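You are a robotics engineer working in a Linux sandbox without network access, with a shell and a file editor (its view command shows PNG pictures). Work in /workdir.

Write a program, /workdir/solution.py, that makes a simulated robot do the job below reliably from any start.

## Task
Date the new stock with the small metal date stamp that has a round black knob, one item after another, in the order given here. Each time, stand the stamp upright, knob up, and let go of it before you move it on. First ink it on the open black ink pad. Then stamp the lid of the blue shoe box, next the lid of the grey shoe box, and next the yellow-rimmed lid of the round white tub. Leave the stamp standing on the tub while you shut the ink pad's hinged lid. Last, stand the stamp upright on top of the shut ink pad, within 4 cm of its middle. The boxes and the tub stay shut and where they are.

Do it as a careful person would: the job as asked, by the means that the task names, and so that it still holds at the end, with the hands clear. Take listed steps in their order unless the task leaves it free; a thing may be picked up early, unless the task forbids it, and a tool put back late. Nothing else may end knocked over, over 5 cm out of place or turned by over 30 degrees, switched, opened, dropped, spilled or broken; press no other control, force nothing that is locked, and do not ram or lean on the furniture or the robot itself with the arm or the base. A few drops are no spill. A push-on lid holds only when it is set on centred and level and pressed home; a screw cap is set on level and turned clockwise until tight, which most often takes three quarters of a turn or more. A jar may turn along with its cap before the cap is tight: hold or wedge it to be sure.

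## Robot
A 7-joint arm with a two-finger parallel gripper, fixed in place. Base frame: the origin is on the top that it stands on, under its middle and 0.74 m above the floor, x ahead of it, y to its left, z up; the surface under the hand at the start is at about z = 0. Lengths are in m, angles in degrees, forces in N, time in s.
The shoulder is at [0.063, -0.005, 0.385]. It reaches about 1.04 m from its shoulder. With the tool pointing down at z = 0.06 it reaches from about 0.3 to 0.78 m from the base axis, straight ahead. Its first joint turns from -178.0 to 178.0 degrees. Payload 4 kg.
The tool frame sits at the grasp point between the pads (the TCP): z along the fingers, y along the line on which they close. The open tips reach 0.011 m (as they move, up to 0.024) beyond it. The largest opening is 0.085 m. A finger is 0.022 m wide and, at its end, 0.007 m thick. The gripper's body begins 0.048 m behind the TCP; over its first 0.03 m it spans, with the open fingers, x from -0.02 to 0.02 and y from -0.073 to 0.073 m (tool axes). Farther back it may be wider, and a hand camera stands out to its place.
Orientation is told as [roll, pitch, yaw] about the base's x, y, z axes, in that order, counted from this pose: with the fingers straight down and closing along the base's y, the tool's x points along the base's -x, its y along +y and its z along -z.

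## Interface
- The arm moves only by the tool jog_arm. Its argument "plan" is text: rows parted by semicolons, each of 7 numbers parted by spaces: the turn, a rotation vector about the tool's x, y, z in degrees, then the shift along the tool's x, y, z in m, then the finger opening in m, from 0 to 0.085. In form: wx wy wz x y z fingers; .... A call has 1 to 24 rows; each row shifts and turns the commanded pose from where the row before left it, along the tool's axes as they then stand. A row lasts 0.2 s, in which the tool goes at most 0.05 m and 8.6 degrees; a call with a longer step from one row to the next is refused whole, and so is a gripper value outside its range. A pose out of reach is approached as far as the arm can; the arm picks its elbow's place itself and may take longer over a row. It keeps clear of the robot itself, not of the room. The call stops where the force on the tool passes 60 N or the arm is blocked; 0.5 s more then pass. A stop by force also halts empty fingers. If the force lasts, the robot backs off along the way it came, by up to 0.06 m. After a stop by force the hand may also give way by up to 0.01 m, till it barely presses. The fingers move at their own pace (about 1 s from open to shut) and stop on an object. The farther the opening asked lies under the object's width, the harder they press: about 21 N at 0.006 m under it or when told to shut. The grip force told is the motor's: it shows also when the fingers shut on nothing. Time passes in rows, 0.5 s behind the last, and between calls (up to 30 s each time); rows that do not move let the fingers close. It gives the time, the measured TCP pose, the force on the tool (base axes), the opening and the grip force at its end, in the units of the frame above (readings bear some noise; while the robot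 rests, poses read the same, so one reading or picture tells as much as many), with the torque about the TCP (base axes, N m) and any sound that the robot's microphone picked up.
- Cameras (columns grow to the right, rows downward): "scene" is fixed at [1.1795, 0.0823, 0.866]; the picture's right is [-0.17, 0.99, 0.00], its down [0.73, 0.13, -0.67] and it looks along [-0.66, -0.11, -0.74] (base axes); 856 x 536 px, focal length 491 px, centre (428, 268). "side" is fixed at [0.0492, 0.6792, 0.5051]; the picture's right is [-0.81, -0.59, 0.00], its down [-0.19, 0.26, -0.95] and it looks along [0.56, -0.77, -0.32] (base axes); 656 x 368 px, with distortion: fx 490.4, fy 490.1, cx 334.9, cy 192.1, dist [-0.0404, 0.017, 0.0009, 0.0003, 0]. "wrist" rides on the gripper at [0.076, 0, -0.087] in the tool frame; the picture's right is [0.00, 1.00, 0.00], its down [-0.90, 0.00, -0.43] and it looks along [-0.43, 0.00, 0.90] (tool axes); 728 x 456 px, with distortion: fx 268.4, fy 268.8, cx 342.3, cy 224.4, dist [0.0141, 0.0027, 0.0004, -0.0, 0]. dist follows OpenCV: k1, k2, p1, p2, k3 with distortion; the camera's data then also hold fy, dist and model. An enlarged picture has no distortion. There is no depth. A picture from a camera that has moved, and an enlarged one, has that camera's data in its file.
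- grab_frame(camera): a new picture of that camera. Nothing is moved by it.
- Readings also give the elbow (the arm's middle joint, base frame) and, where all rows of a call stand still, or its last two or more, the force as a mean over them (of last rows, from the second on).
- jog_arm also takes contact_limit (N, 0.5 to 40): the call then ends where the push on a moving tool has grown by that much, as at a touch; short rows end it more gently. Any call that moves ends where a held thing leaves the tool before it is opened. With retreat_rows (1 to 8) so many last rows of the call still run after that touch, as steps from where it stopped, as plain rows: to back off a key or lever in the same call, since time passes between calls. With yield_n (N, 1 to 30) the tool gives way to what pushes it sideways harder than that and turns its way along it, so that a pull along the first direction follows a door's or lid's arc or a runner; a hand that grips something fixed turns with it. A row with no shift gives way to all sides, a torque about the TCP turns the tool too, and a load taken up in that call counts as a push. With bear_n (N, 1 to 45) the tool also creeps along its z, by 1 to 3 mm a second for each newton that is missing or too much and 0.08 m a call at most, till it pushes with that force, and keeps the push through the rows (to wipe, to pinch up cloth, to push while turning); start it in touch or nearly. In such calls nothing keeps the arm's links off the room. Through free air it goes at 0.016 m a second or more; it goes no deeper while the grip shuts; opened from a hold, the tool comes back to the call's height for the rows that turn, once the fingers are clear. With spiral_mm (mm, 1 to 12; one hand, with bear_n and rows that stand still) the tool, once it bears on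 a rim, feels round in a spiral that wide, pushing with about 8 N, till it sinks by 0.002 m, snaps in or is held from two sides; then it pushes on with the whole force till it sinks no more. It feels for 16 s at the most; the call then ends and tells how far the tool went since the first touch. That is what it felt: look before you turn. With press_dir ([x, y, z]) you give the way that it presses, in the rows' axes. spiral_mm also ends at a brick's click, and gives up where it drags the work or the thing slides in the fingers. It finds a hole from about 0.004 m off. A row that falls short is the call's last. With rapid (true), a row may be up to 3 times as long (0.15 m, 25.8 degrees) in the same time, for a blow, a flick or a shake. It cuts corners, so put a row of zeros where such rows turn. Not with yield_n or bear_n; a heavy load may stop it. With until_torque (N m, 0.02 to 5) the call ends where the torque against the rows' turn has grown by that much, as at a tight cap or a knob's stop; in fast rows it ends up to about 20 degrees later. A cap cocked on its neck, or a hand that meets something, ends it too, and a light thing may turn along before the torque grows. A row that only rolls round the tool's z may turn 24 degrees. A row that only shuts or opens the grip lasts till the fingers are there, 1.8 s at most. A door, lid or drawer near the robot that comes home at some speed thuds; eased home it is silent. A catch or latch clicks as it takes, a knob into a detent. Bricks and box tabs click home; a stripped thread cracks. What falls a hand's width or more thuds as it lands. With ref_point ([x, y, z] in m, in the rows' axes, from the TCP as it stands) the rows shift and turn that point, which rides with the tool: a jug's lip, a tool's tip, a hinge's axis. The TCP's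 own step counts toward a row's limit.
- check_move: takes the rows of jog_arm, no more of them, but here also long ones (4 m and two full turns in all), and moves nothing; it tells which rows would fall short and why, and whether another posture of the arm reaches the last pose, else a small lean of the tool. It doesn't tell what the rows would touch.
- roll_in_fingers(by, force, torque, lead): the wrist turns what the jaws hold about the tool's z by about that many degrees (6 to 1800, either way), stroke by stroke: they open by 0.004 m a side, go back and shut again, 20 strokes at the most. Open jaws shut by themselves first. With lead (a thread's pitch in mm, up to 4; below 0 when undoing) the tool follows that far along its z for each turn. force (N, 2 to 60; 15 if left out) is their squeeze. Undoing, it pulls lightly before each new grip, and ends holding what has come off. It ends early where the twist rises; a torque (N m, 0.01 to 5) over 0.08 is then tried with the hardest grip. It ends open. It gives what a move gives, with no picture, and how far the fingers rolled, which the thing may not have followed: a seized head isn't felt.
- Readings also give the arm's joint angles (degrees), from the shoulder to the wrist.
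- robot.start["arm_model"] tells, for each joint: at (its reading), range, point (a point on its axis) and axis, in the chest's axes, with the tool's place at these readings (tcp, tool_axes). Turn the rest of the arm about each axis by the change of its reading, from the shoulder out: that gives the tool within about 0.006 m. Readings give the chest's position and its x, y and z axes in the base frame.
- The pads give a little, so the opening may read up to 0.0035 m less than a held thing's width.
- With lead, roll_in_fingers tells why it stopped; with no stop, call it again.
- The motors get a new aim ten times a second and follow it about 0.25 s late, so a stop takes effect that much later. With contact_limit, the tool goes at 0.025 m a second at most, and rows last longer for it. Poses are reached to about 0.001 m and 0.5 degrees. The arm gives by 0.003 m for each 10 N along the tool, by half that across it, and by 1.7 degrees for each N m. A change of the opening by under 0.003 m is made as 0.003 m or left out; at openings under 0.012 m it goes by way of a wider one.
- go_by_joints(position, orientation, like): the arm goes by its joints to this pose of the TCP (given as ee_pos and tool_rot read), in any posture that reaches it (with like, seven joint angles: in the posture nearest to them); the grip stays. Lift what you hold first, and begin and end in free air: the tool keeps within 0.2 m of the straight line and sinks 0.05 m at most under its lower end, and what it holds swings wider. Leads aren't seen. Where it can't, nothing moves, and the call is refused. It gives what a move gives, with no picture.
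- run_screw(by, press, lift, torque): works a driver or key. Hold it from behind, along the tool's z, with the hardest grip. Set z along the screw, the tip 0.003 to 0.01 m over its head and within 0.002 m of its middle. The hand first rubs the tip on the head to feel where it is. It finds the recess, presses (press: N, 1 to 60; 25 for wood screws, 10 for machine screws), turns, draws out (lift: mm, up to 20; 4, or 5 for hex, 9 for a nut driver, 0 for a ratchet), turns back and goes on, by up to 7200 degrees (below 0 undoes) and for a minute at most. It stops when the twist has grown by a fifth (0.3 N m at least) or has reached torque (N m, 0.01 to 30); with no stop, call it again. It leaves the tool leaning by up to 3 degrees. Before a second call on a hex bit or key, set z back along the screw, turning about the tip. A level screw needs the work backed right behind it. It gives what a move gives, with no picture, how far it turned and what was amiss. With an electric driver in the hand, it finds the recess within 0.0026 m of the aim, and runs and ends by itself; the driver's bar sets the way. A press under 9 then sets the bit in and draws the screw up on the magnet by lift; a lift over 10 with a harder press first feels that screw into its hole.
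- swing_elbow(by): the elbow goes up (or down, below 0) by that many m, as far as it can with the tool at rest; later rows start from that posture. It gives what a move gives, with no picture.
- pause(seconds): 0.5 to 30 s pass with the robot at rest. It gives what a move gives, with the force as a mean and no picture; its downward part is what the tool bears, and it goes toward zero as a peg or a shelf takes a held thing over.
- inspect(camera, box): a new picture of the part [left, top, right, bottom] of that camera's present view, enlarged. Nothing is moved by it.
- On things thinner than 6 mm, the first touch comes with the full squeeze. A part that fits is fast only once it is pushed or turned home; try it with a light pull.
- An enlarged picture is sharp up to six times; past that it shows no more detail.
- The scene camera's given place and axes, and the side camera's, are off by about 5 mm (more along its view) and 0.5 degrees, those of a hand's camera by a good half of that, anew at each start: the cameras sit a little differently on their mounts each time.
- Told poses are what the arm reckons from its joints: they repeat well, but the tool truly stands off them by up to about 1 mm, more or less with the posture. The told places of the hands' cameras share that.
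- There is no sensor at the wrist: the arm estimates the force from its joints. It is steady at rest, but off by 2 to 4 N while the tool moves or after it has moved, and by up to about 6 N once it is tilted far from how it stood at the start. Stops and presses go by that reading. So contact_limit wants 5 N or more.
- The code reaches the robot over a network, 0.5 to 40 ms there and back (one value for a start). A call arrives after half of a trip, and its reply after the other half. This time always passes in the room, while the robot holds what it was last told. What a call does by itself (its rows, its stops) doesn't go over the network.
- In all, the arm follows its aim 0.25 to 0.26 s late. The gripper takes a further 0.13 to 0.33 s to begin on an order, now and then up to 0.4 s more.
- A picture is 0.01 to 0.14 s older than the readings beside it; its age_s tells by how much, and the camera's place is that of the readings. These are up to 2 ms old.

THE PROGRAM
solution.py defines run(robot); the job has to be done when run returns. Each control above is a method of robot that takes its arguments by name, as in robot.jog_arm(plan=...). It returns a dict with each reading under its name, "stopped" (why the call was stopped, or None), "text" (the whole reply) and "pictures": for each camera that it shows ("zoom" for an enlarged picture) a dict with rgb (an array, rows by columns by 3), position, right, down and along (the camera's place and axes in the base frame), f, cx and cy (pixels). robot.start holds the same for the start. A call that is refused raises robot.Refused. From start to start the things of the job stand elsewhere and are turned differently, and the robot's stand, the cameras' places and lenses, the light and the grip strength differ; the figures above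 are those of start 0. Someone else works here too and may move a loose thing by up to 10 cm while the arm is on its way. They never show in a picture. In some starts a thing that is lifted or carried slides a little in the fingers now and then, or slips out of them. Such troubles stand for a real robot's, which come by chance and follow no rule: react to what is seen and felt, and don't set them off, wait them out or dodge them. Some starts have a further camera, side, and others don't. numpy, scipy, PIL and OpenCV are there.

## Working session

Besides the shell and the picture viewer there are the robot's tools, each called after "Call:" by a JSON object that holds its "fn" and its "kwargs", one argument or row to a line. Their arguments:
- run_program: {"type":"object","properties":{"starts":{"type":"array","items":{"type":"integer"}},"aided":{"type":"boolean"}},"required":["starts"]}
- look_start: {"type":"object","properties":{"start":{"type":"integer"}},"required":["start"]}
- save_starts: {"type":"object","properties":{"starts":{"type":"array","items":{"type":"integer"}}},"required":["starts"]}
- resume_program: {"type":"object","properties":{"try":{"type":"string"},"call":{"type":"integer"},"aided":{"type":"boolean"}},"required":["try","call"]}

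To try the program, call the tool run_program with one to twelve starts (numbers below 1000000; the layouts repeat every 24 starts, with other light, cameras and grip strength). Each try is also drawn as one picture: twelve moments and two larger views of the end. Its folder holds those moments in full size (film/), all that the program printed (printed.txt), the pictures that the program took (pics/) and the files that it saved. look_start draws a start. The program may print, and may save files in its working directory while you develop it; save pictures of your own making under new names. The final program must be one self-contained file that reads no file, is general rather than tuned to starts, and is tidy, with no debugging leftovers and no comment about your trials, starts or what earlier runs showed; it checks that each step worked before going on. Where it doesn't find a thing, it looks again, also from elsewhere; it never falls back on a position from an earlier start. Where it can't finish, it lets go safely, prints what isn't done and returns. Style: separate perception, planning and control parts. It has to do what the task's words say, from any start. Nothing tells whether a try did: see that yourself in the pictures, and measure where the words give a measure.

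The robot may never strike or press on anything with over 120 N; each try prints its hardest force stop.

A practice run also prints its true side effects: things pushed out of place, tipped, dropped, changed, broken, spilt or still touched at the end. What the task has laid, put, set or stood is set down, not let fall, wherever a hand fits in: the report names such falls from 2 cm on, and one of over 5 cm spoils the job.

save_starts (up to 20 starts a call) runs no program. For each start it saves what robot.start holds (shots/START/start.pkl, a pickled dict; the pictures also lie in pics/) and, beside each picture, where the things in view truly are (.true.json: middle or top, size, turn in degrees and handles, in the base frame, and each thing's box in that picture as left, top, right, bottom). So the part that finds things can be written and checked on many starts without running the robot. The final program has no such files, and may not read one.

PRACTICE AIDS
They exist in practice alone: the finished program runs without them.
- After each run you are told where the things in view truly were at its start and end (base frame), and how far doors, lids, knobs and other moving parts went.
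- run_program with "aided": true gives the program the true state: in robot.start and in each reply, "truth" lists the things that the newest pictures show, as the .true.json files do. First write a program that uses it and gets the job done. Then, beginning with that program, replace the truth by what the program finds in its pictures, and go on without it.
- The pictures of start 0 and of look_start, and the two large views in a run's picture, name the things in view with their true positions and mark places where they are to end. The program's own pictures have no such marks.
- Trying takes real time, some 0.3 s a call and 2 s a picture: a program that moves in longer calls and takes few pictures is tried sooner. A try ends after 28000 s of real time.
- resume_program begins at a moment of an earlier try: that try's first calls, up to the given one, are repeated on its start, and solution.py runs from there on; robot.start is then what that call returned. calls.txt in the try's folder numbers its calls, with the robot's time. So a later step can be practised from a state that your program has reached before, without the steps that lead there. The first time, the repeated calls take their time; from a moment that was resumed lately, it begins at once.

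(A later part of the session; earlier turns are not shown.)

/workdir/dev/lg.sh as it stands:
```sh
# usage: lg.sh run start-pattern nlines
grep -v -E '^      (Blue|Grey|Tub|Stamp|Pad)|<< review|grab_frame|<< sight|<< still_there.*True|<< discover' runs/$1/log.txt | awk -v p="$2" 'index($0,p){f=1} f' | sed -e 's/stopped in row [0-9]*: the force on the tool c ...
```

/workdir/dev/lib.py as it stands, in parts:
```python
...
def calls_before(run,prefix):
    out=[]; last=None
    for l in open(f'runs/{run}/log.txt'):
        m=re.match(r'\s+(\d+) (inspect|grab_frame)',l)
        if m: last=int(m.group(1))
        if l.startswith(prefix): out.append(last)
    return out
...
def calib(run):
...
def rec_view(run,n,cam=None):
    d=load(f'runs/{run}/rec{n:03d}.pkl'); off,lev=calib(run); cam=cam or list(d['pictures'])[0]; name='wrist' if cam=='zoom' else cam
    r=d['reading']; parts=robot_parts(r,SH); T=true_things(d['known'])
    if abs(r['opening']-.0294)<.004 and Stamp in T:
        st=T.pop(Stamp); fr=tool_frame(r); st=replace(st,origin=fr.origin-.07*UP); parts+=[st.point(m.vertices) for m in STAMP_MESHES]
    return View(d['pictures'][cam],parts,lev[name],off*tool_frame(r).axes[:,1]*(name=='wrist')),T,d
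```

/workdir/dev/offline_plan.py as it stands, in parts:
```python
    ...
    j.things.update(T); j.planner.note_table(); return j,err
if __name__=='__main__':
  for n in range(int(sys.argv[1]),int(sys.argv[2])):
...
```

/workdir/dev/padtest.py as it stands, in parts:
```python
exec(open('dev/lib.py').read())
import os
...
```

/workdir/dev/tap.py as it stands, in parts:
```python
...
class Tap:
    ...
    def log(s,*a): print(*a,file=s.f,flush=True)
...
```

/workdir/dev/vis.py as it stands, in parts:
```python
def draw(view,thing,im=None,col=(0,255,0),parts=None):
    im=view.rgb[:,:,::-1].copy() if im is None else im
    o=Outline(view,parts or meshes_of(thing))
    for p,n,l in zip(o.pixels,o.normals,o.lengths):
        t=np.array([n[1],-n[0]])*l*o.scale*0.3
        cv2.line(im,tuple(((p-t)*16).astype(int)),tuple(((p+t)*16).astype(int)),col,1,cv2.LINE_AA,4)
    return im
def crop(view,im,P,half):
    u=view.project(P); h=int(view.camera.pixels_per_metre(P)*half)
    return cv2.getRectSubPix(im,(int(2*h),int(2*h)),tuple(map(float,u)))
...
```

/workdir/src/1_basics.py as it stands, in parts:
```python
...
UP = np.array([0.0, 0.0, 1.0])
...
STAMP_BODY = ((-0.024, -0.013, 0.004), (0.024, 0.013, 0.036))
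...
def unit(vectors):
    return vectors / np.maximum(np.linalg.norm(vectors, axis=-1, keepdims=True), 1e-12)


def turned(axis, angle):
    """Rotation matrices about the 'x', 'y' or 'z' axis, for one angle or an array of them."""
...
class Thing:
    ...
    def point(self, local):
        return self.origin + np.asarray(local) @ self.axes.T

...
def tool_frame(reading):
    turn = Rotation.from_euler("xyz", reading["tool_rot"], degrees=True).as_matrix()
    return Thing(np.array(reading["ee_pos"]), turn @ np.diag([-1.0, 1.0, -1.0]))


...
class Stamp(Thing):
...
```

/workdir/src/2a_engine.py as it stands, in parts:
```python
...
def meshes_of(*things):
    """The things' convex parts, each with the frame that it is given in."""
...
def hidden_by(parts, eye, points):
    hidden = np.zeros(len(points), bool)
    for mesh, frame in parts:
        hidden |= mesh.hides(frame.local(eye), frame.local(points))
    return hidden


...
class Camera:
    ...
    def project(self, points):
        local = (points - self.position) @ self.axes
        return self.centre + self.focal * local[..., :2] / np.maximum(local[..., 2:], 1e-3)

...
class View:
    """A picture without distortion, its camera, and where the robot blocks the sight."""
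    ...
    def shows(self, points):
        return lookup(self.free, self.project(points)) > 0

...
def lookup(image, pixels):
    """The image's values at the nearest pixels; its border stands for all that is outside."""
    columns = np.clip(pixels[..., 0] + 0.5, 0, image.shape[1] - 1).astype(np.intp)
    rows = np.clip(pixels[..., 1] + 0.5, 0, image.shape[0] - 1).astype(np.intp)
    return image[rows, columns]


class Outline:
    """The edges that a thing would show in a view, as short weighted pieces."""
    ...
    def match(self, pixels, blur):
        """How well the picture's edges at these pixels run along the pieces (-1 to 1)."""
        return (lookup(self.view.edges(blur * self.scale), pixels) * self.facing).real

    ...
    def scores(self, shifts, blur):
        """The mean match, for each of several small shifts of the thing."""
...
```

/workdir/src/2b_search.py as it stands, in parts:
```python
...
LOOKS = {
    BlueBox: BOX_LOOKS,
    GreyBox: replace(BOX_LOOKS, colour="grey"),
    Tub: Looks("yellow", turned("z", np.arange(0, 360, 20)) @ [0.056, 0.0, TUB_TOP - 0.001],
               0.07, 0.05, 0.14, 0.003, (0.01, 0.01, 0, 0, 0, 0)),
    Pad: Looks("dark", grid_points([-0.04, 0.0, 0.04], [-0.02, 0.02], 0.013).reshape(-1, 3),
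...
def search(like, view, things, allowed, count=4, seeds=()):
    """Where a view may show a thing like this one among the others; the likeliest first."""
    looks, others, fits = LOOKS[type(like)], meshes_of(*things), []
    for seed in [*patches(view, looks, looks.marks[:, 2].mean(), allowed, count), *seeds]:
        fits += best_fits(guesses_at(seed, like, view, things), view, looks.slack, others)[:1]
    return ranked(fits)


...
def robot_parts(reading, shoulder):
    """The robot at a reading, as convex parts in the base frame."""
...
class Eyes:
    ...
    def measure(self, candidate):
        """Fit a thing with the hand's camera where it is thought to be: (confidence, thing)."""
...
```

View /workdir/runs/012_start9/film.png

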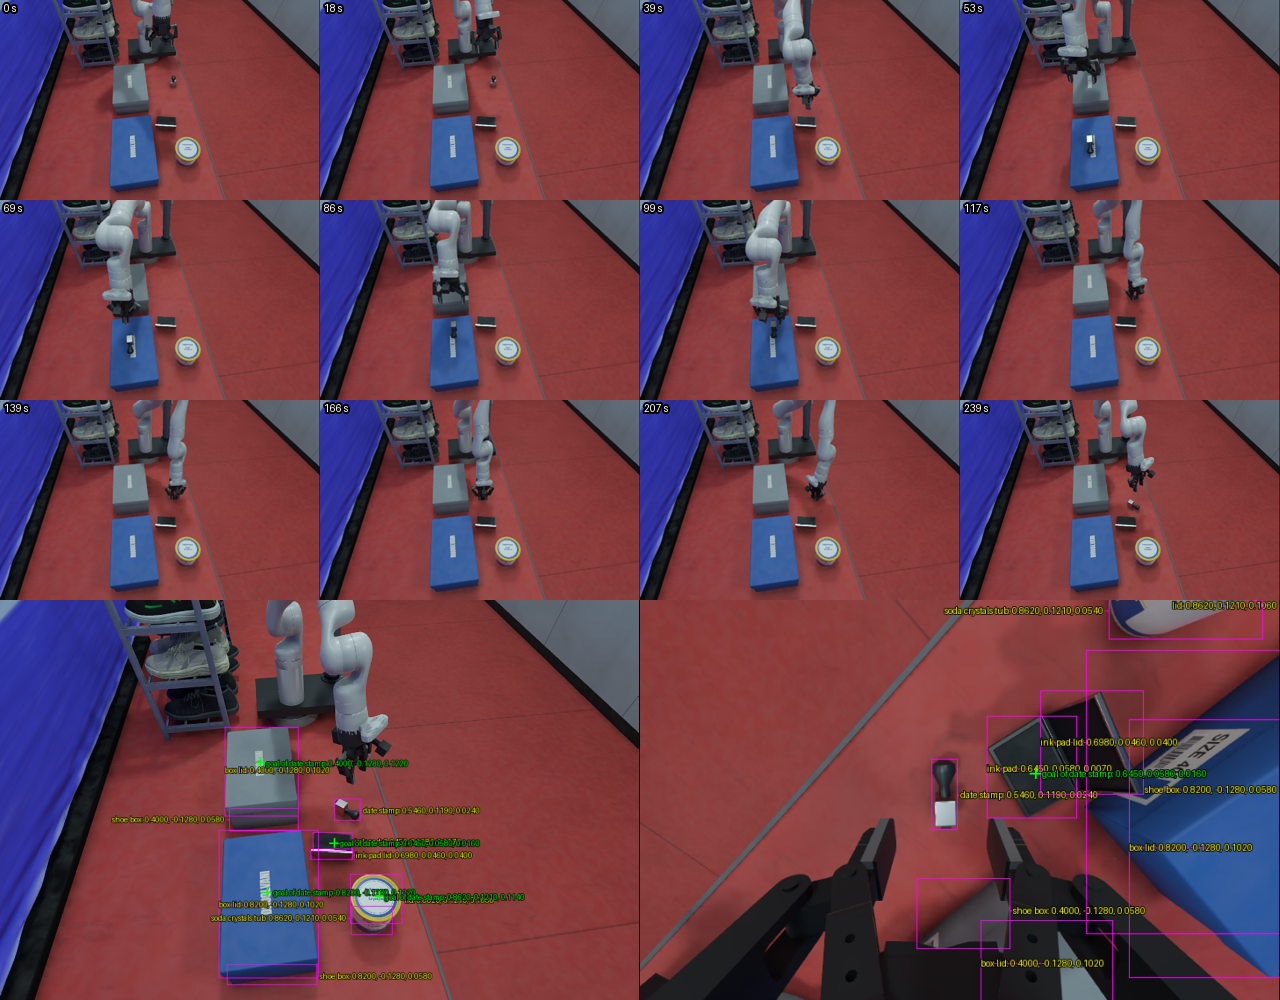

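```bash
cd /workdir; W=200 bash dev/lg.sh 012_start2 "DROP" 75 | grep -v "^<< cand"; W=200 bash dev/lg.sh 012_start6 "DROP" 75 | grep -v "go_ \|jog "
```

```text
DROP 2 [0.571,0.4,0.267,-7.196,51.416]
   32 jog 60.9 [0.6033,0.4674,0.2667] [0.0,51.3,172.8] 0.0 [58,52,-2,74,67,52,-110] [1,-1,-1]  
>> recover()
   33 jog 62.4 [0.6032,0.4674,0.2667] [0.0,51.3,172.8] 0.0524 [58,52,-2,74,67,52,-110] [1,-1,-1]  
   34 pau 64.4 [0.6032,0.4674,0.2667] [0.0,51.3,172.8] 0.0524 [58,52,-2,74,67,52,-110] [1,-1,-1]  
<< recover -> None  0.0s
>> take_stamp(Tub)
>> find(Stamp([0.611,0.466,0.197] yaw -107 tilt 6 dir 173))
   35 jog 65.7 [0.6033,0.4674,0.2668] [0.0,51.3,172.8] 0.0852 [58,52,-2,74,67,52,-110] [1,-1,-1]  
   36 go_ 69.3 [0.6123,0.3812,0.2719] [21.6,26.8,-161.2] 0.0852 [49,48,0,68,38,58,-54] [-1,1,-2]  
   37 go_ 72.7 [0.597,0.3638,0.2975] [10.7,8.5,-136.2] 0.0852 [38,44,-1,62,12,65,0] [-1,2,-1]  
   38 go_ 76.2 [0.5906,0.3898,0.3794] [-0.1,19.9,-99.4] 0.0852 [29,41,0,55,-16,72,55] [-1,0,-1]  
>> examine(Stamp([0.552,0.407,0.013] yaw -158 tilt 88 dir 112))
   42 go_ 83.9 [0.5561,0.4321,0.2673] [-6.0,7.8,-128.2] 0.0852 [37,50,0,56,-8,68,17] [-1,0,0]  
   43 go_ 86.5 [0.506,0.4634,0.1611] [-0.1,-0.1,-154.8] 0.0852 [46,58,0,57,0,65,-21] [-2,1,-1]  
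   44 jog 87.4 [0.5066,0.4622,0.1308] [0.0,-0.1,-154.2] 0.0852 [46,61,0,58,0,62,-20] [0,0,0]  
   45 inspect {'camera': 'wrist','box': [230,62,452,284]}
<< measure(Stamp([0.552,0.407,0.013] yaw -158 tilt 88 dir 112)) -> [0.604,Stamp([0.553,0.406,0.013] yaw -158 tilt 88 dir 112 ERR [4,3,0] tyaw -158.0 ttilt 88)]  2.7s
<< examine -> [0.604,Stamp([0.553,0.406,0.013] yaw -158 tilt 88 dir 112 ERR [4,3,0] tyaw -158.0 ttilt 88)]  2.8s
<< find -> None  7.9s
   47 jog 92.2 [0.5066,0.4622,0.131] [0.0,-0.1,-154.2] 0.0524 [46,61,0,58,0,62,-20] [0,0,0]  
   48 go_ 95.1 [0.5167,0.4464,0.138] [4.0,6.5,178.3] 0.0524 [48,59,1,62,8,59,-54] [-2,1,-2]  
   49 go_ 97.5 [0.526,0.4354,0.1497] [0.0,15.0,151.4] 0.0524 [51,57,2,66,16,56,-87] [-2,-1,-1]  
<< travel_for(..) -> Move([0.549,0.423,0.053,-28.799,15.0] [0.574,0.519,0.053,-28.799,15.0] False)  0.5s
   50 inspect {'camera': 'wrist','box': [215,156,400,342]}
<< measure(Stamp([0.553,0.406,0.013] yaw -158 tilt 88 dir 112)) -> [0.795,Stamp([0.553,0.402,0.013] yaw -158 tilt 88 dir 112 ERR [4,-1,0] tyaw -158.0 ttilt 88)]  1.0s
>> drag_stamp([0.549,0.419,0.053,-28.799,15.0],[0.025,0.097,0.0])
   51 jog 100.0 [0.526,0.4352,0.1493] [0.0,15.0,151.4] 0.0 [51,57,2,66,16,56,-87] [-2,-1,-1]  
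   52 jog 101.5 [0.5407,0.4232,0.0921] [0.0,14.9,151.0] 0.0 [50,62,3,66,16,50,-88] [-2,1,-1]  
   53 jog 103.4 [0.5497,0.4191,0.0646] [0.1,14.9,151.0] 0.0 [49,65,3,65,16,48,-87] [-2,1,1]  
   54 jog 105.2 [0.5498,0.4198,0.0531] [0.1,14.9,151.0] 0.0 [49,66,3,65,16,47,-87] [-2,0,1] TOUCH
   55 jog 106.7 [0.5498,0.4197,0.053] [-0.1,14.9,150.9] 0.0 [49,66,3,65,16,47,-87] [-4,-3,11]  
   56 jog 109.4 [0.5755,0.5152,0.0269] [0.2,15.4,151.2] 0.0 [52,83,3,28,13,67,-85] [-4,-5,10]  
   57 pau 110.7 [0.5755,0.5152,0.0269] [0.2,15.3,151.2] 0.0 [52,83,3,28,13,67,-85] [-4,-5,10]  
   58 jog 112.6 [0.5512,0.5282,0.1168] [-0.4,15.0,151.1] 0.0 [54,73,3,34,13,71,-86] [-1,1,0]  
   59 pau 113.9 [0.5513,0.5281,0.1165] [-0.4,15.0,151.1] 0.0 [54,73,3,34,13,71,-86] [-1,1,0]  
   60 jog 114.8 [0.5529,0.5285,0.1236] [0.3,15.3,151.3] 0.0 [54,74,3,31,13,74,-85] [0,0,0]  
<< drag_stamp -> None  0.0s
<< take_stamp -> None  9.9s
>> take_stamp(Tub)
>> find(Stamp([0.578,0.499,0.013] yaw -158 tilt 88 dir 112))
   61 jog 116.7 [0.5529,0.5286,0.1235] [0.3,15.3,151.3] 0.0852 [54,74,3,31,13,74,-85] [0,0,0]  
   62 go_ 120.0 [0.557,0.5135,0.1778] [1.4,5.8,-166.6] 0.0852 [48,66,-1,36,5,74,-36] [-2,0,0]  
   63 go_ 123.3 [0.5608,0.5003,0.2402] [-5.1,7.6,-124.6] 0.0852 [42,60,-1,40,-6,74,15] [-1,1,-1]  
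   64 go_ 126.5 [0.5637,0.4869,0.3125] [0.2,19.9,-80.9] 0.0852 [35,52,-3,45,-16,74,66] [-1,0,-1]  
>> examine(Stamp([0.55,0.408,0.013] yaw -158 tilt 88 dir 112))
   68 go_ 134.9 [0.5359,0.4769,0.2311] [-5.8,7.6,-114.3] 0.0852 [41,55,0,51,-9,70,28] [-1,0,0]  
   69 go_ 137.5 [0.5054,0.4601,0.1612] [0.0,0.1,-144.6] 0.0852 [46,58,0,58,0,64,-10] [0,0,-1]  
   70 jog 138.4 [0.5061,0.4592,0.1307] [0.0,0.0,-144.6] 0.0852 [46,60,0,59,0,61,-10] [0,2,0]  
   71 inspect {'camera': 'wrist','box': [230,63,452,285]}
<< measure(Stamp([0.55,0.408,0.013] yaw -158 tilt 88 dir 112)) -> [0.615,Stamp([0.552,0.407,0.013] yaw -158 tilt 88 dir 112 ERR [3,3,0] tyaw -158.0 ttilt 88)]  2.3s
<< examine -> [0.615,Stamp([0.552,0.407,0.013] yaw -158 tilt 88 dir 112 ERR [3,3,0] tyaw -158.0 ttilt 88)]  2.4s
<< find -> None  8.2s
   73 jog 142.6 [0.5062,0.4593,0.1309] [0.0,0.1,-144.6] 0.052 [46,60,0,59,0,61,-10] [-1,2,0]  
   74 go_ 146.6 [0.5253,0.4427,0.141] [0.2,-0.1,-91.7] 0.052 [44,60,0,58,0,62,45] [-2,2,-1]  
   75 go_ 150.0 [0.5442,0.4252,0.1512] [0.1,0.1,-38.6] 0.052 [40,59,-2,57,1,64,100] [-2,0,0]  
<< travel_for(..) -> Move([0.544,0.425,0.051,141.278,0.0] [0.569,0.522,0.051,141.278,0.0] False)  0.5s
   76 inspect {'camera': 'wrist','box': [265,34,478,247]}
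<< measure(Stamp([0.552,0.407,0.013] yaw -158 tilt 88 dir 112)) -> [0.535,Stamp([0.547,0.406,0.013] yaw -157 tilt 88 dir 113 ERR [-2,2,0] tyaw -158.0 ttilt 88)]  2.4s
>> drag_stamp([0.539,0.424,0.051,141.278,0.0],[0.025,0.097,0.0])
   77 jog 154.0 [0.5442,0.4252,0.1511] [0.1,0.1,-38.7] 0.0 [40,59,-2,57,1,64,99] [-1,0,0]  
   78 jog 155.5 [0.5384,0.4241,0.0909] [0.1,0.1,-38.7] 0.0 [40,64,-2,60,2,57,99] [-1,1,1]  
   79 jog 157.4 [0.5398,0.4237,0.0634] [-0.2,-0.4,-38.6] 0.0 [41,66,0,59,1,55,99] [-2,1,1]  
   80 jog 159.1 [0.5401,0.424,0.0517] [-0.1,-0.3,-38.6] 0.0 [41,67,-1,59,1,54,99] [-2,0,2] TOUCH
   81 jog 160.6 [0.5402,0.4241,0.0516] [-0.1,-0.2,-38.6] 0.0 [41,67,-1,59,1,54,99] [-5,-3,10]  
   82 jog 163.3 [0.5656,0.52,0.0249] [-0.4,-0.2,-38.7] 0.0 [46,88,0,15,1,78,95] [-3,-4,7]  
   83 pau 164.6 [0.5656,0.5201,0.0249] [-0.4,-0.2,-38.7] 0.0 [46,88,0,15,1,78,95] [-3,-4,7]  
   84 jog 166.5 [0.5648,0.5203,0.1199] [0.1,-0.3,-38.7] 0.0 [46,78,-1,19,1,83,95] [-1,0,0]  
   85 pau 167.8 [0.5647,0.5202,0.1197] [0.1,-0.3,-38.7] 0.0 [46,79,-1,19,1,83,95] [-1,0,0]  
   86 jog 168.8 [0.5652,0.5202,0.1243] [0.1,-0.3,-38.7] 0.0 [46,78,-1,18,1,84,95] [-2,1,0]  
<< drag_stamp -> None  0.0s
<< take_stamp -> None  11.3s
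>> take_stamp(Tub)
DROP 2 [0.652,0.169,0.256,-4.003,-6.085]
>> recover()
   25 pau 41.4 [0.7075,0.2187,0.2557] [-0.1,-6.0,175.9] 0.0515 [18,75,2,2,-4,108,-22] [-1,3,-2]  
<< recover -> None  0.0s
>> take_stamp(Tub)
>> find(Stamp([0.706,0.219,0.186] yaw 40 tilt 1 dir -10))
<< candidates(Stamp([0.706,0.219,0.186] yaw 40 tilt 1 dir -10),[..,..,..],6) -> [[0.361,Stamp([0.558,0.222,0.013] yaw 165 tilt 0 dir 0 ERR [70,133,40] tyaw -9.0 ttilt 88)],[0.338,Stamp([0.565,0.219,0.
>> examine(Stamp([0.558,0.222,0.013] yaw 165 tilt 0 dir 0))
   34 inspect {'camera': 'wrist','box': [231,64,453,286]}
<< measure(Stamp([0.558,0.222,0.013] yaw 165 tilt 0 dir 0)) -> [0.234,Stamp([0.556,0.227,0.013] yaw 169 tilt 0 dir 0 ERR [68,138,39] tyaw -9.0 ttilt 88)]  0.8s
   37 inspect {'camera': 'wrist','box': [231,64,452,285]}
<< measure(Stamp([0.558,0.222,0.013] yaw 165 tilt 0 dir 0)) -> [0.391,Stamp([0.557,0.193,0.022] yaw -107 tilt 26 dir 90 ERR [69,122,45] tyaw -9.0 ttilt 88)]  2.2s
   41 inspect {'camera': 'wrist','box': [230,63,452,285]}
<< measure(Stamp([0.558,0.222,0.013] yaw 165 tilt 0 dir 0)) -> [0.446,Stamp([0.543,0.152,0.081] yaw -2 tilt 41 dir 137 ERR [35,82,98] tyaw -9.0 ttilt 88)]  2.4s
<< examine -> [0.446,Stamp([0.543,0.152,0.081] yaw -2 tilt 41 dir 137 ERR [35,82,98] tyaw -9.0 ttilt 88)]  5.5s
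>> examine(Stamp([0.565,0.219,0.037] yaw -65 tilt 90 dir 160))
   44 inspect {'camera': 'wrist','box': [231,64,452,285]}
<< measure(Stamp([0.565,0.219,0.037] yaw -65 tilt 90 dir 160)) -> [0.402,Stamp([0.48,0.216,0.022] yaw -102 tilt 27 dir 52 ERR [3,141,44] tyaw -9.0 ttilt 88)]  2.3s
   47 inspect {'camera': 'wrist','box': [199,43,484,328]}
<< measure(Stamp([0.48,0.216,0.022] yaw -102 tilt 27 dir 52)) -> [0.384,Stamp([0.477,0.218,0.022] yaw -100 tilt 27 dir 54 ERR [-1,144,44] tyaw -9.0 ttilt 88)]  2.1s
   51 inspect {'camera': 'wrist','box': [200,36,487,322]}
<< measure(Stamp([0.48,0.216,0.022] yaw -102 tilt 27 dir 52)) -> [0.323,Stamp([0.479,0.211,0.022] yaw -106 tilt 27 dir 48 ERR [3,136,44] tyaw -9.0 ttilt 88)]  2.1s
<< examine -> [0.402,Stamp([0.48,0.216,0.022] yaw -102 tilt 27 dir 52 ERR [3,141,44] tyaw -9.0 ttilt 88)]  6.5s
>> examine(Stamp([0.361,0.379,0.024] yaw 71 tilt 90 dir -64))
   55 inspect {'camera': 'wrist','box': [231,64,452,286]}
<< measure(Stamp([0.361,0.379,0.024] yaw 71 tilt 90 dir -64)) -> [0.364,Stamp([0.477,0.245,0.007] yaw 73 tilt 0 dir 0 ERR [-11,156,33] tyaw -9.0 ttilt 88)]  2.3s
   58 inspect {'camera': 'wrist','box': [231,64,452,286]}
<< measure(Stamp([0.361,0.379,0.024] yaw 71 tilt 90 dir -64)) -> [0.078,Stamp([0.289,0.313,0.024] yaw 135 tilt 90 dir -0 ERR [-158,224,10] tyaw -9.0 ttilt 88)]  0.8s
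   62 inspect {'camera': 'wrist','box': [230,64,451,285]}
<< measure(Stamp([0.361,0.379,0.024] yaw 71 tilt 90 dir -64)) -> [0.150,Stamp([0.474,0.289,0.0] yaw 1 tilt 0 dir 0 ERR [-14,200,26] tyaw -9.0 ttilt 88)]  0.7s
<< examine -> [0.364,Stamp([0.477,0.245,0.007] yaw 73 tilt 0 dir 0 ERR [-11,156,33] tyaw -9.0 ttilt 88)]  3.9s
<< find -> None  21.0s
<< travel_for(..) -> Move([0.509,0.185,0.143,136.722,-15.0] None False)  0.7s
   67 inspect {'camera': 'wrist','box': [231,93,450,312]}
<< measure(Stamp([0.543,0.152,0.081] yaw -2 tilt 41 dir 137)) -> [0.450,Stamp([0.486,0.186,0.114] yaw 3 tilt 134 dir -39 ERR [21,79,72] tyaw -9.0 ttilt 88)]  2.8s
<< still_there(Stamp) -> False  2.8s
<< take_stamp -> None  24.7s
>> take_stamp(Tub)
<< travel_for(..) -> Move([0.498,0.177,0.155,22.0,0.0] [0.343,0.218,0.155,22.0,0.0] False)  1.0s
   71 inspect {'camera': 'wrist','box': [290,76,456,242]}
<< measure(Stamp([0.486,0.186,0.114] yaw 3 tilt 134 dir -39)) -> [0.467,Stamp([0.5,0.181,0.133] yaw 0 tilt 133 dir -30 ERR [37,77,92] tyaw -9.0 ttilt 88)]  2.8s
<< still_there(Stamp) -> False  2.8s
<< take_stamp -> None  3.9s
```

View /workdir/runs/012_start2/film.png

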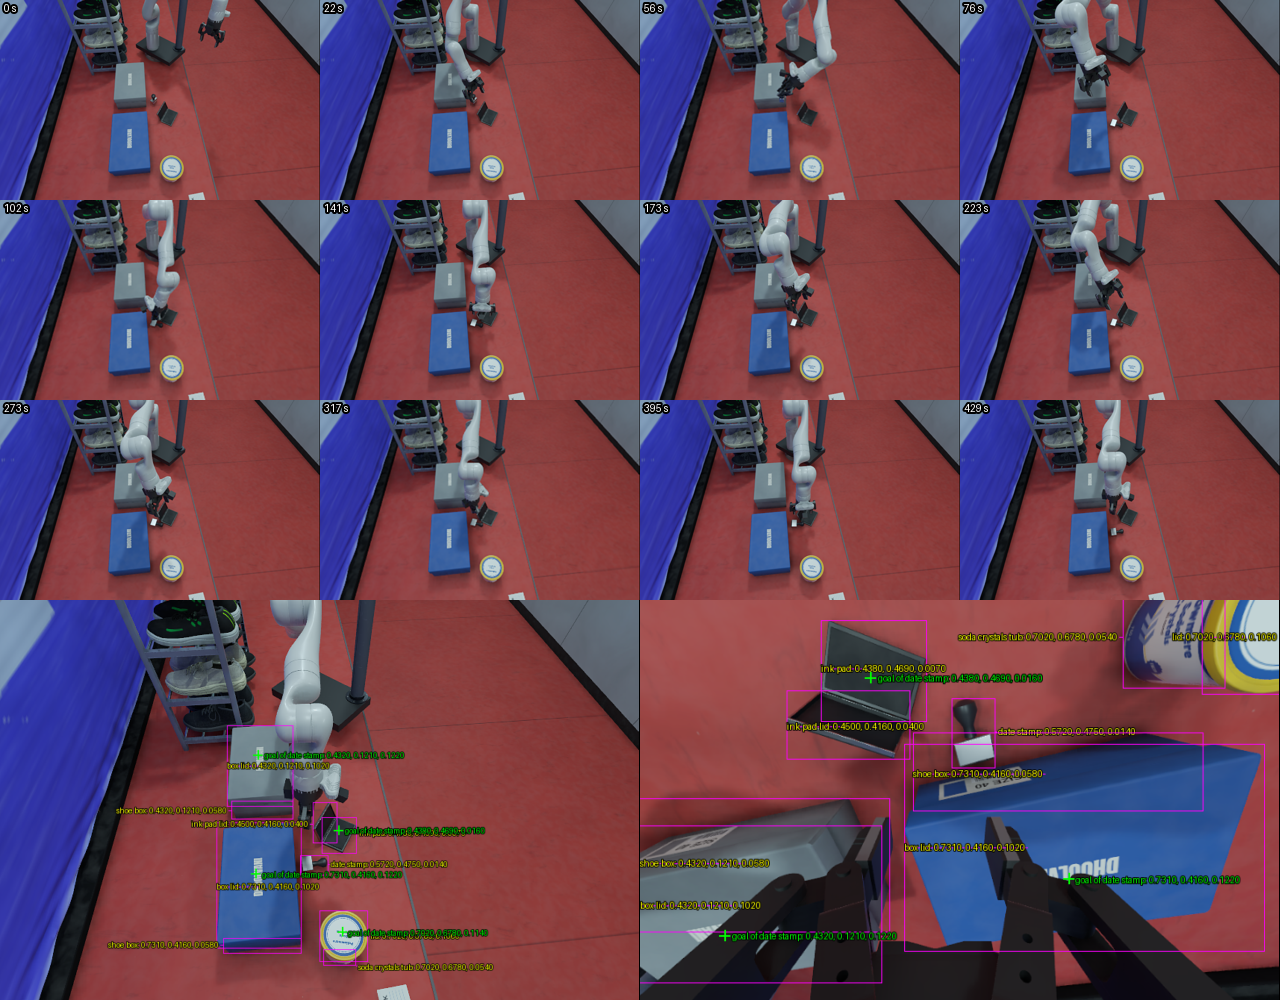

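```bash
cd /workdir; cat > dev/stampset.py <<'E'
exec(open('dev/lib.py').read())
import os,pickle
def parse(m):
    o=np.array(eval(m.group(1))); yaw,tilt,d=map(float,m.group(2,3,4))
    z=turned('z',d)@turned('y',tilt)@UP; h=turned('z',yaw)[:,0]
    x=UP if tilt==90 else unit(h-UP*(h@z)/z[2]) if abs(tilt-88)>.5 else unit(np.cross(z,UP))
    x=unit(x-z*(x@z)); return Stamp(o,np.column_stack([x,np.cross(z,x),z]))
def fits(run):
    last=None
    for l in open(f'runs/{run}/log.txt'):
        m=re.match(r'\s+(\d+) (inspect|grab_frame)',l)
        if m: last=int(m.group(1))
        if l.startswith('<< measure(Stamp'):
            r=l.split('->')[1]; m=re.search(r'Stamp\((\[.*?\]) yaw (\S+) tilt (\S+) dir (\S+) ERR (\[.*?\])',r)
            if m: yield last,float(r[2:7]),parse(m),np.array(eval(m.group(5)))
if __name__=='__main__':
    ims={True:[],False:[]}
    for run in sorted(os.listdir('runs')):
        if run[:3]<sys.argv[1] or not os.path.exists(f'runs/{run}/log.txt'): continue
        for n,s,st,err in fits(run):
            ok=np.abs(err).max()<9
            if (ok and (s<.52 or not st.upright)) or (not ok and s>.36):
                v,T,d=rec_view(run,n); im=cv2.resize(crop(v,draw(v,st),st.point(.04*UP),.06),(160,160))
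                cv2.putText(im,f'{run[1:3]}s{run[9:]}:{n} {s:.2f}',(2,12),0,.4,(0,255,255),1); ims[bool(ok)].append(im)
    for k,l in ims.items():
        print(k,len(l)); l=l[:80]
        while len(l)%10: l.append(0*l[0])
        cv2.imwrite(f'/tmp/{k}.png',np.vstack([np.hstack(l[i:i+10]) for i in range(0,len(l),10)]))
E
OMP_NUM_THREADS=1 python3 dev/stampset.py 008
```

```text
True 67
False 11
```

View /tmp/True.png

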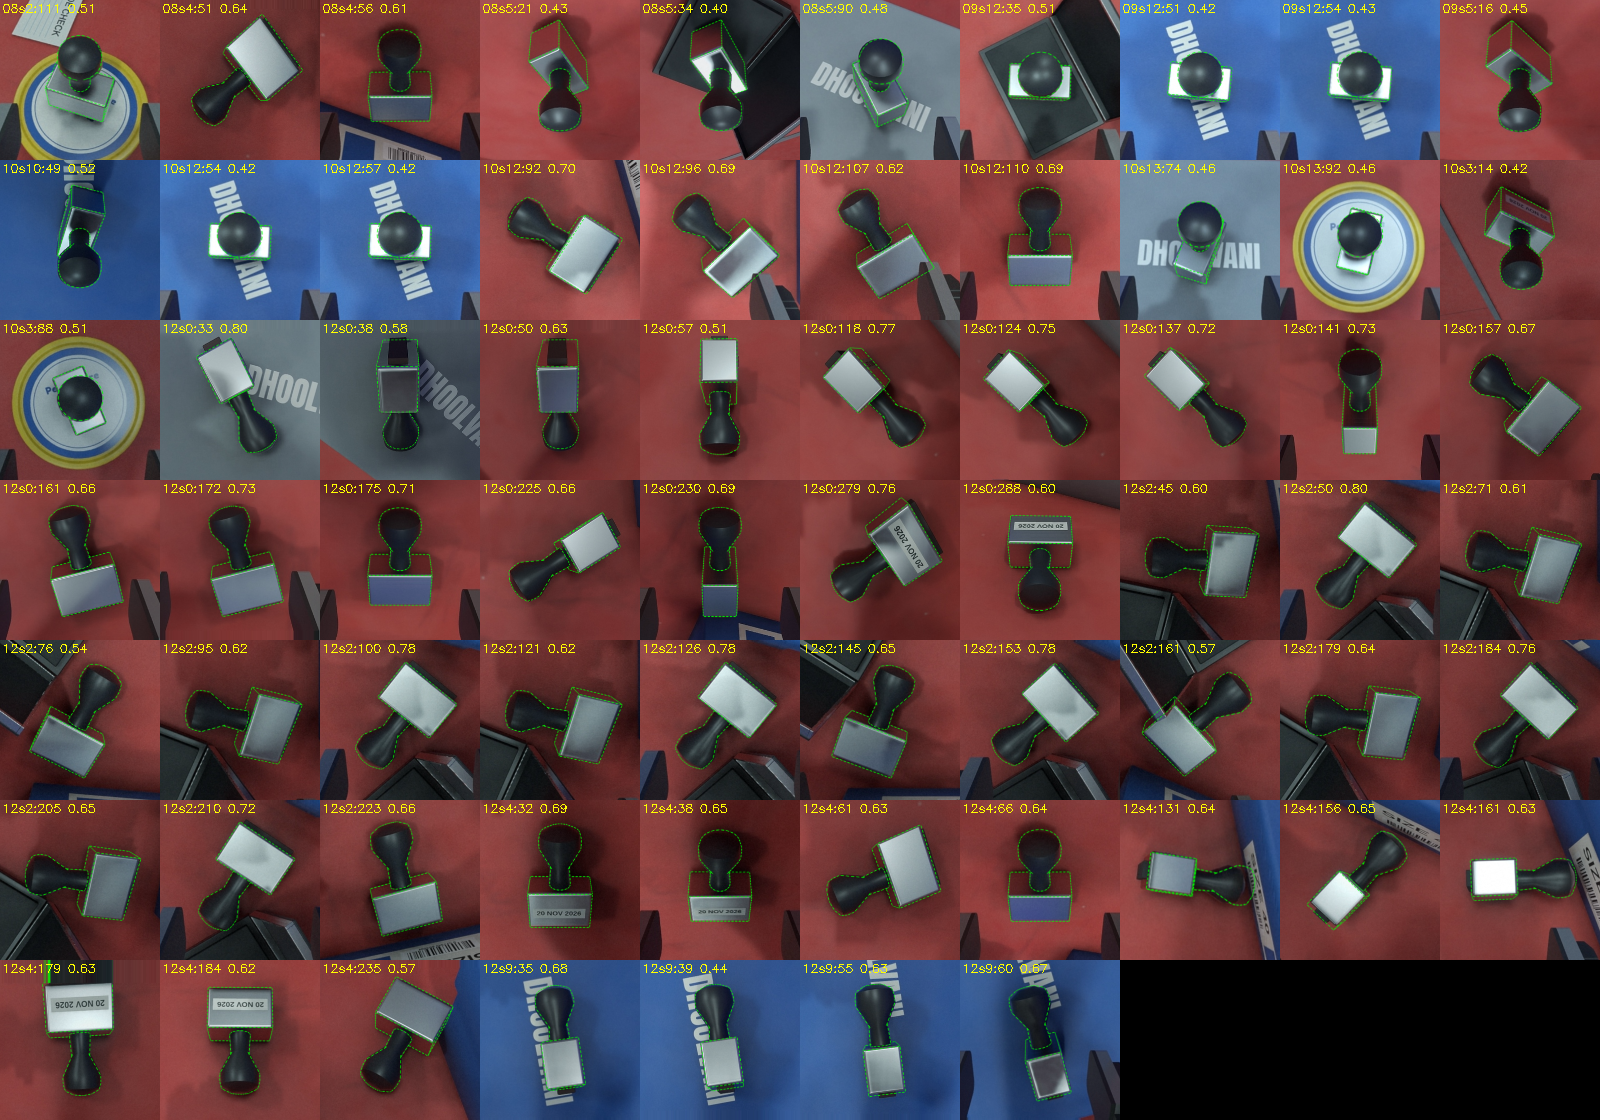

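View /tmp/False.png

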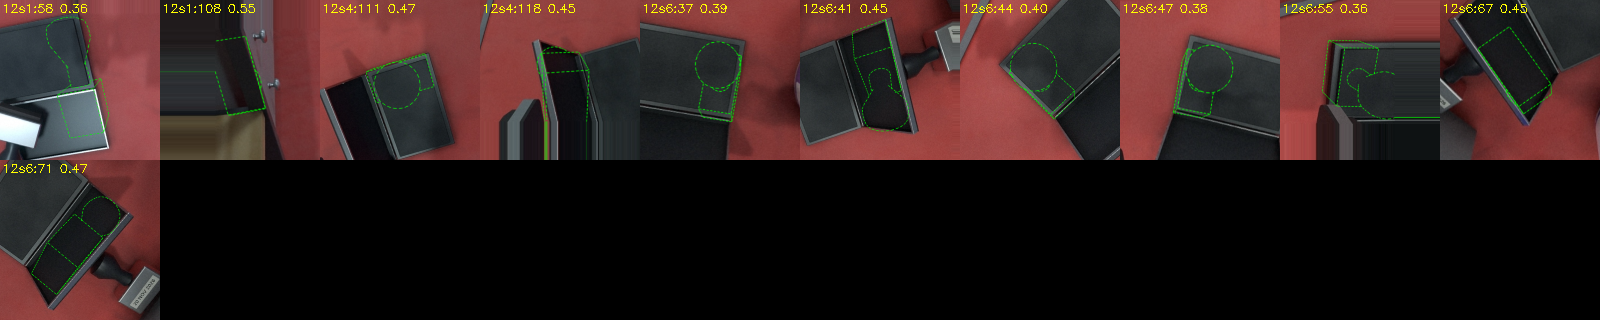

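```bash
cd /workdir; cat > /tmp/f.py <<'E'
import sys; __name__='x'
exec(open('dev/stampset.py').read())
def feats(st,v,others):
    eye=v.camera.position
    low,high=np.array(STAMP_BODY); mid,half=(low+high)/2,(high-low)/2
    ax=np.abs(st.axes[2]).argmax()
    g=np.array(list(itertools.product(np.linspace(-.8,.8,7),repeat=3))); g[:,ax]=np.sign(st.axes[2,ax]); g=np.unique(g,axis=0)
    face=st.point(mid+g*half); knob=st.point(LOOKS[Stamp].marks)
    green=cv2.GaussianBlur(v.rgb[...,1].astype(np.float32),(0,0),.8)
    seen=v.shows(face)&~hidden_by([*others,*meshes_of(st)[1:]],eye,face)
    fb=lookup(green,v.project(face[seen])); kb=lookup(green,v.project(knob))
    e=Outline(v,meshes_of(st),others).scores(np.zeros((1,3)),LOOKS[Stamp].grain/2)[0]
    if not seen.any(): return e,0,0,0,0
    return e,np.percentile(fb,75)/v.level,np.median(kb)/v.level,(np.percentile(fb,75)+5)/(np.percentile(kb,25)+5),seen.sum()
R=[]
for run in sorted(os.listdir('runs')):
    if run[:3]<'008' or not os.path.exists(f'runs/{run}/log.txt'): continue
    for n,s,st,err in fits(run):
        if s==0: continue
        ok=np.abs(err).max()<9; v,T,d=rec_view(run,n); T.pop(Stamp,None)
        if Stamp in T or not st.upright or True:
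            v=View(d['pictures'][list(d['pictures'])[0]],robot_parts(d['reading'],SH),calib(run)[1]['wrist'],calib(run)[0]*tool_frame(d['reading']).axes[:,1])
        R.append((ok,s,*feats(st,v,meshes_of(*T.values())),run,n))
import pickle; pickle.dump(R,open('/tmp/R.pkl','wb'))
t=[r for r in R if r[0]]; f=[r for r in R if not r[0]]
print(len(t),len(f))
for r in sorted(t,key=lambda r:r[5])[:22]: print('T',np.array(r[1:7]),r[7:])
for r in sorted(t,key=lambda r:r[2])[:10]: print('Te',np.array(r[1:7]),r[7:])
for r in sorted(f,key=lambda r:-r[2])[:30]: print('F',np.array(r[1:7]),r[7:])
print(np.percentile([r[4] for r in t],[50,90,99,100]))
E
OMP_NUM_THREADS=1 python3 /tmp/f.py
```

```text
243 33
T [ 0.557  0.61   0.379  0.309  1.34  22.   ] ('012_start1', 17)
T [ 0.582  0.638  0.509  0.351  1.534 24.   ] ('012_start1', 14)
T [ 0.549  0.61   0.836  0.512  1.739 30.   ] ('008_start5', 161)
T [ 0.716  0.706  0.602  0.359  1.811 26.   ] ('008_start7', 59)
T [ 0.719  0.712  0.588  0.33   1.811 26.   ] ('008_start7', 75)
T [ 0.612  0.57   0.748  0.399  1.852 28.   ] ('010_start10', 65)
T [ 0.594  0.558  0.681  0.356  1.916 26.   ] ('008_start7', 80)
T [ 0.64   0.625  0.424  0.207  1.93  28.   ] ('012_start0', 91)
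T [ 0.613  0.581  0.697  0.357  1.949 28.   ] ('010_start10', 68)
T [ 0.704  0.705  0.59   0.322  1.954 24.   ] ('008_start7', 54)
T [ 0.525  0.552  0.765  0.454  1.969 31.   ] ('008_start5', 94)
T [ 0.66   0.639  0.739  0.459  2.023 31.   ] ('010_start12', 17)
T [ 0.636  0.708  1.02   0.515  2.046 30.   ] ('008_start5', 190)
T [ 0.627  0.605  0.661  0.315  2.072 49.   ] ('012_start0', 50)
T [ 0.646  0.644  0.825  0.393  2.077 32.   ] ('009_start5', 94)
T [ 0.672  0.645  0.556  0.31   2.084 30.   ] ('010_start12', 14)
T [ 0.755  0.736  0.61   0.271  2.169 25.   ] ('008_start8', 38)
T [ 0.628  0.624  0.84   0.417  2.18  22.   ] ('010_start14', 16)
T [ 0.667  0.63   0.452  0.258  2.208 28.   ] ('012_start0', 94)
T [ 0.715  0.694  0.959  0.434  2.29  35.   ] ('009_start3', 30)
T [ 0.579  0.538  0.56   0.249  2.291 49.   ] ('012_start0', 38)
T [ 0.656  0.645  0.789  0.387  2.293 29.   ] ('008_start2', 73)
Te [ 0.546  0.51   1.108  0.419  2.868 18.   ] ('008_start8', 156)
Te [ 0.458  0.514  1.001  0.412  2.551 20.   ] ('010_start13', 74)
Te [ 0.528  0.524  1.353  0.381  4.001 20.   ] ('008_start4', 230)
Te [ 0.565  0.525  1.322  0.375  3.823 22.   ] ('012_start4', 220)
Te [ 0.558  0.534  1.372  0.448  3.413 15.   ] ('008_start2', 68)
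Te [ 0.538  0.534  1.069  0.475  2.901 29.   ] ('008_start2', 87)
Te [ 0.579  0.538  0.56   0.249  2.291 49.   ] ('012_start0', 38)
Te [ 0.544  0.547  1.194  0.381  3.699 23.   ] ('008_start4', 133)
Te [ 0.525  0.552  0.765  0.454  1.969 31.   ] ('008_start5', 94)
Te [ 0.529  0.557  1.365  0.391  3.941 20.   ] ('010_start13', 58)
F [ 0.546  0.538  0.186  0.165  1.129 39.   ] ('012_start1', 108)
F [ 0.467  0.463  0.204  0.201  1.045 49.   ] ('012_start6', 71)
F [ 0.45   0.454  0.199  0.199  1.042 49.   ] ('012_start6', 67)
F [ 0.467  0.451  0.471  0.339  1.377 14.   ] ('012_start4', 111)
F [ 0.446  0.427  0.212  0.21   1.046 30.   ] ('012_start6', 41)
F [ 0.402  0.425  0.392  0.378  1.111 19.   ] ('012_start6', 44)
F [ 0.45   0.423  0.112  0.102  1.127 35.   ] ('012_start4', 118)
F [ 0.391  0.406  0.373  0.304  1.211 20.   ] ('012_start6', 37)
F [ 0.384  0.405  0.375  0.351  1.106 18.   ] ('012_start6', 47)
F [ 0.364  0.368  0.354  0.305  1.212 31.   ] ('012_start6', 55)
F [ 0.357  0.367  0.543  0.396  1.395 14.   ] ('012_start1', 40)
F [ 0.36   0.352  0.843  0.437  1.944 49.   ] ('012_start1', 65)
F [ 0.353  0.349  0.441  0.396  1.119 16.   ] ('012_start1', 43)
F [ 0.358  0.341  0.389  0.324  1.187 15.   ] ('012_start4', 114)
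F [ 0.349  0.336  0.515  0.369  1.431 23.   ] ('012_start1', 61)
F [ 0.323  0.333  0.292  0.309  1.006 20.   ] ('012_start6', 51)
F [ 0.333  0.332  0.274  0.235  1.332 23.   ] ('012_start4', 128)
F [ 0.361  0.321  0.943  0.409  2.248 49.   ] ('012_start1', 58)
F [ 0.3    0.317  0.781  0.846  2.373 49.   ] ('012_start1', 33)
F [ 0.322  0.309  0.578  0.395  1.471 17.   ] ('012_start1', 50)
F [ 0.333  0.302  0.107  0.33   0.399 47.   ] ('012_start4', 124)
F [ 0.359  0.298  0.302  0.295  1.06  13.   ] ('012_start4', 121)
F [ 0.186  0.297  0.79   0.293  2.59  49.   ] ('012_start1', 68)
F [ 0.245  0.274  0.604  0.508  1.206 16.   ] ('012_start1', 36)
F [ 0.15   0.26   0.387  0.379  1.037 24.   ] ('012_start6', 62)
F [ 0.248  0.247  0.484  0.325  1.477 16.   ] ('012_start1', 46)
F [ 0.208  0.247  0.888  0.322  3.046 49.   ] ('012_start1', 98)
F [ 0.234  0.242  0.45   0.363  1.224 16.   ] ('012_start6', 34)
F [ 0.078  0.241  0.397  0.272  1.428 42.   ] ('012_start6', 58)
F [0.22  0.219 0.    0.    0.    0.   ] ('012_start1', 93)
[0.381 0.488 0.576 0.599]
```

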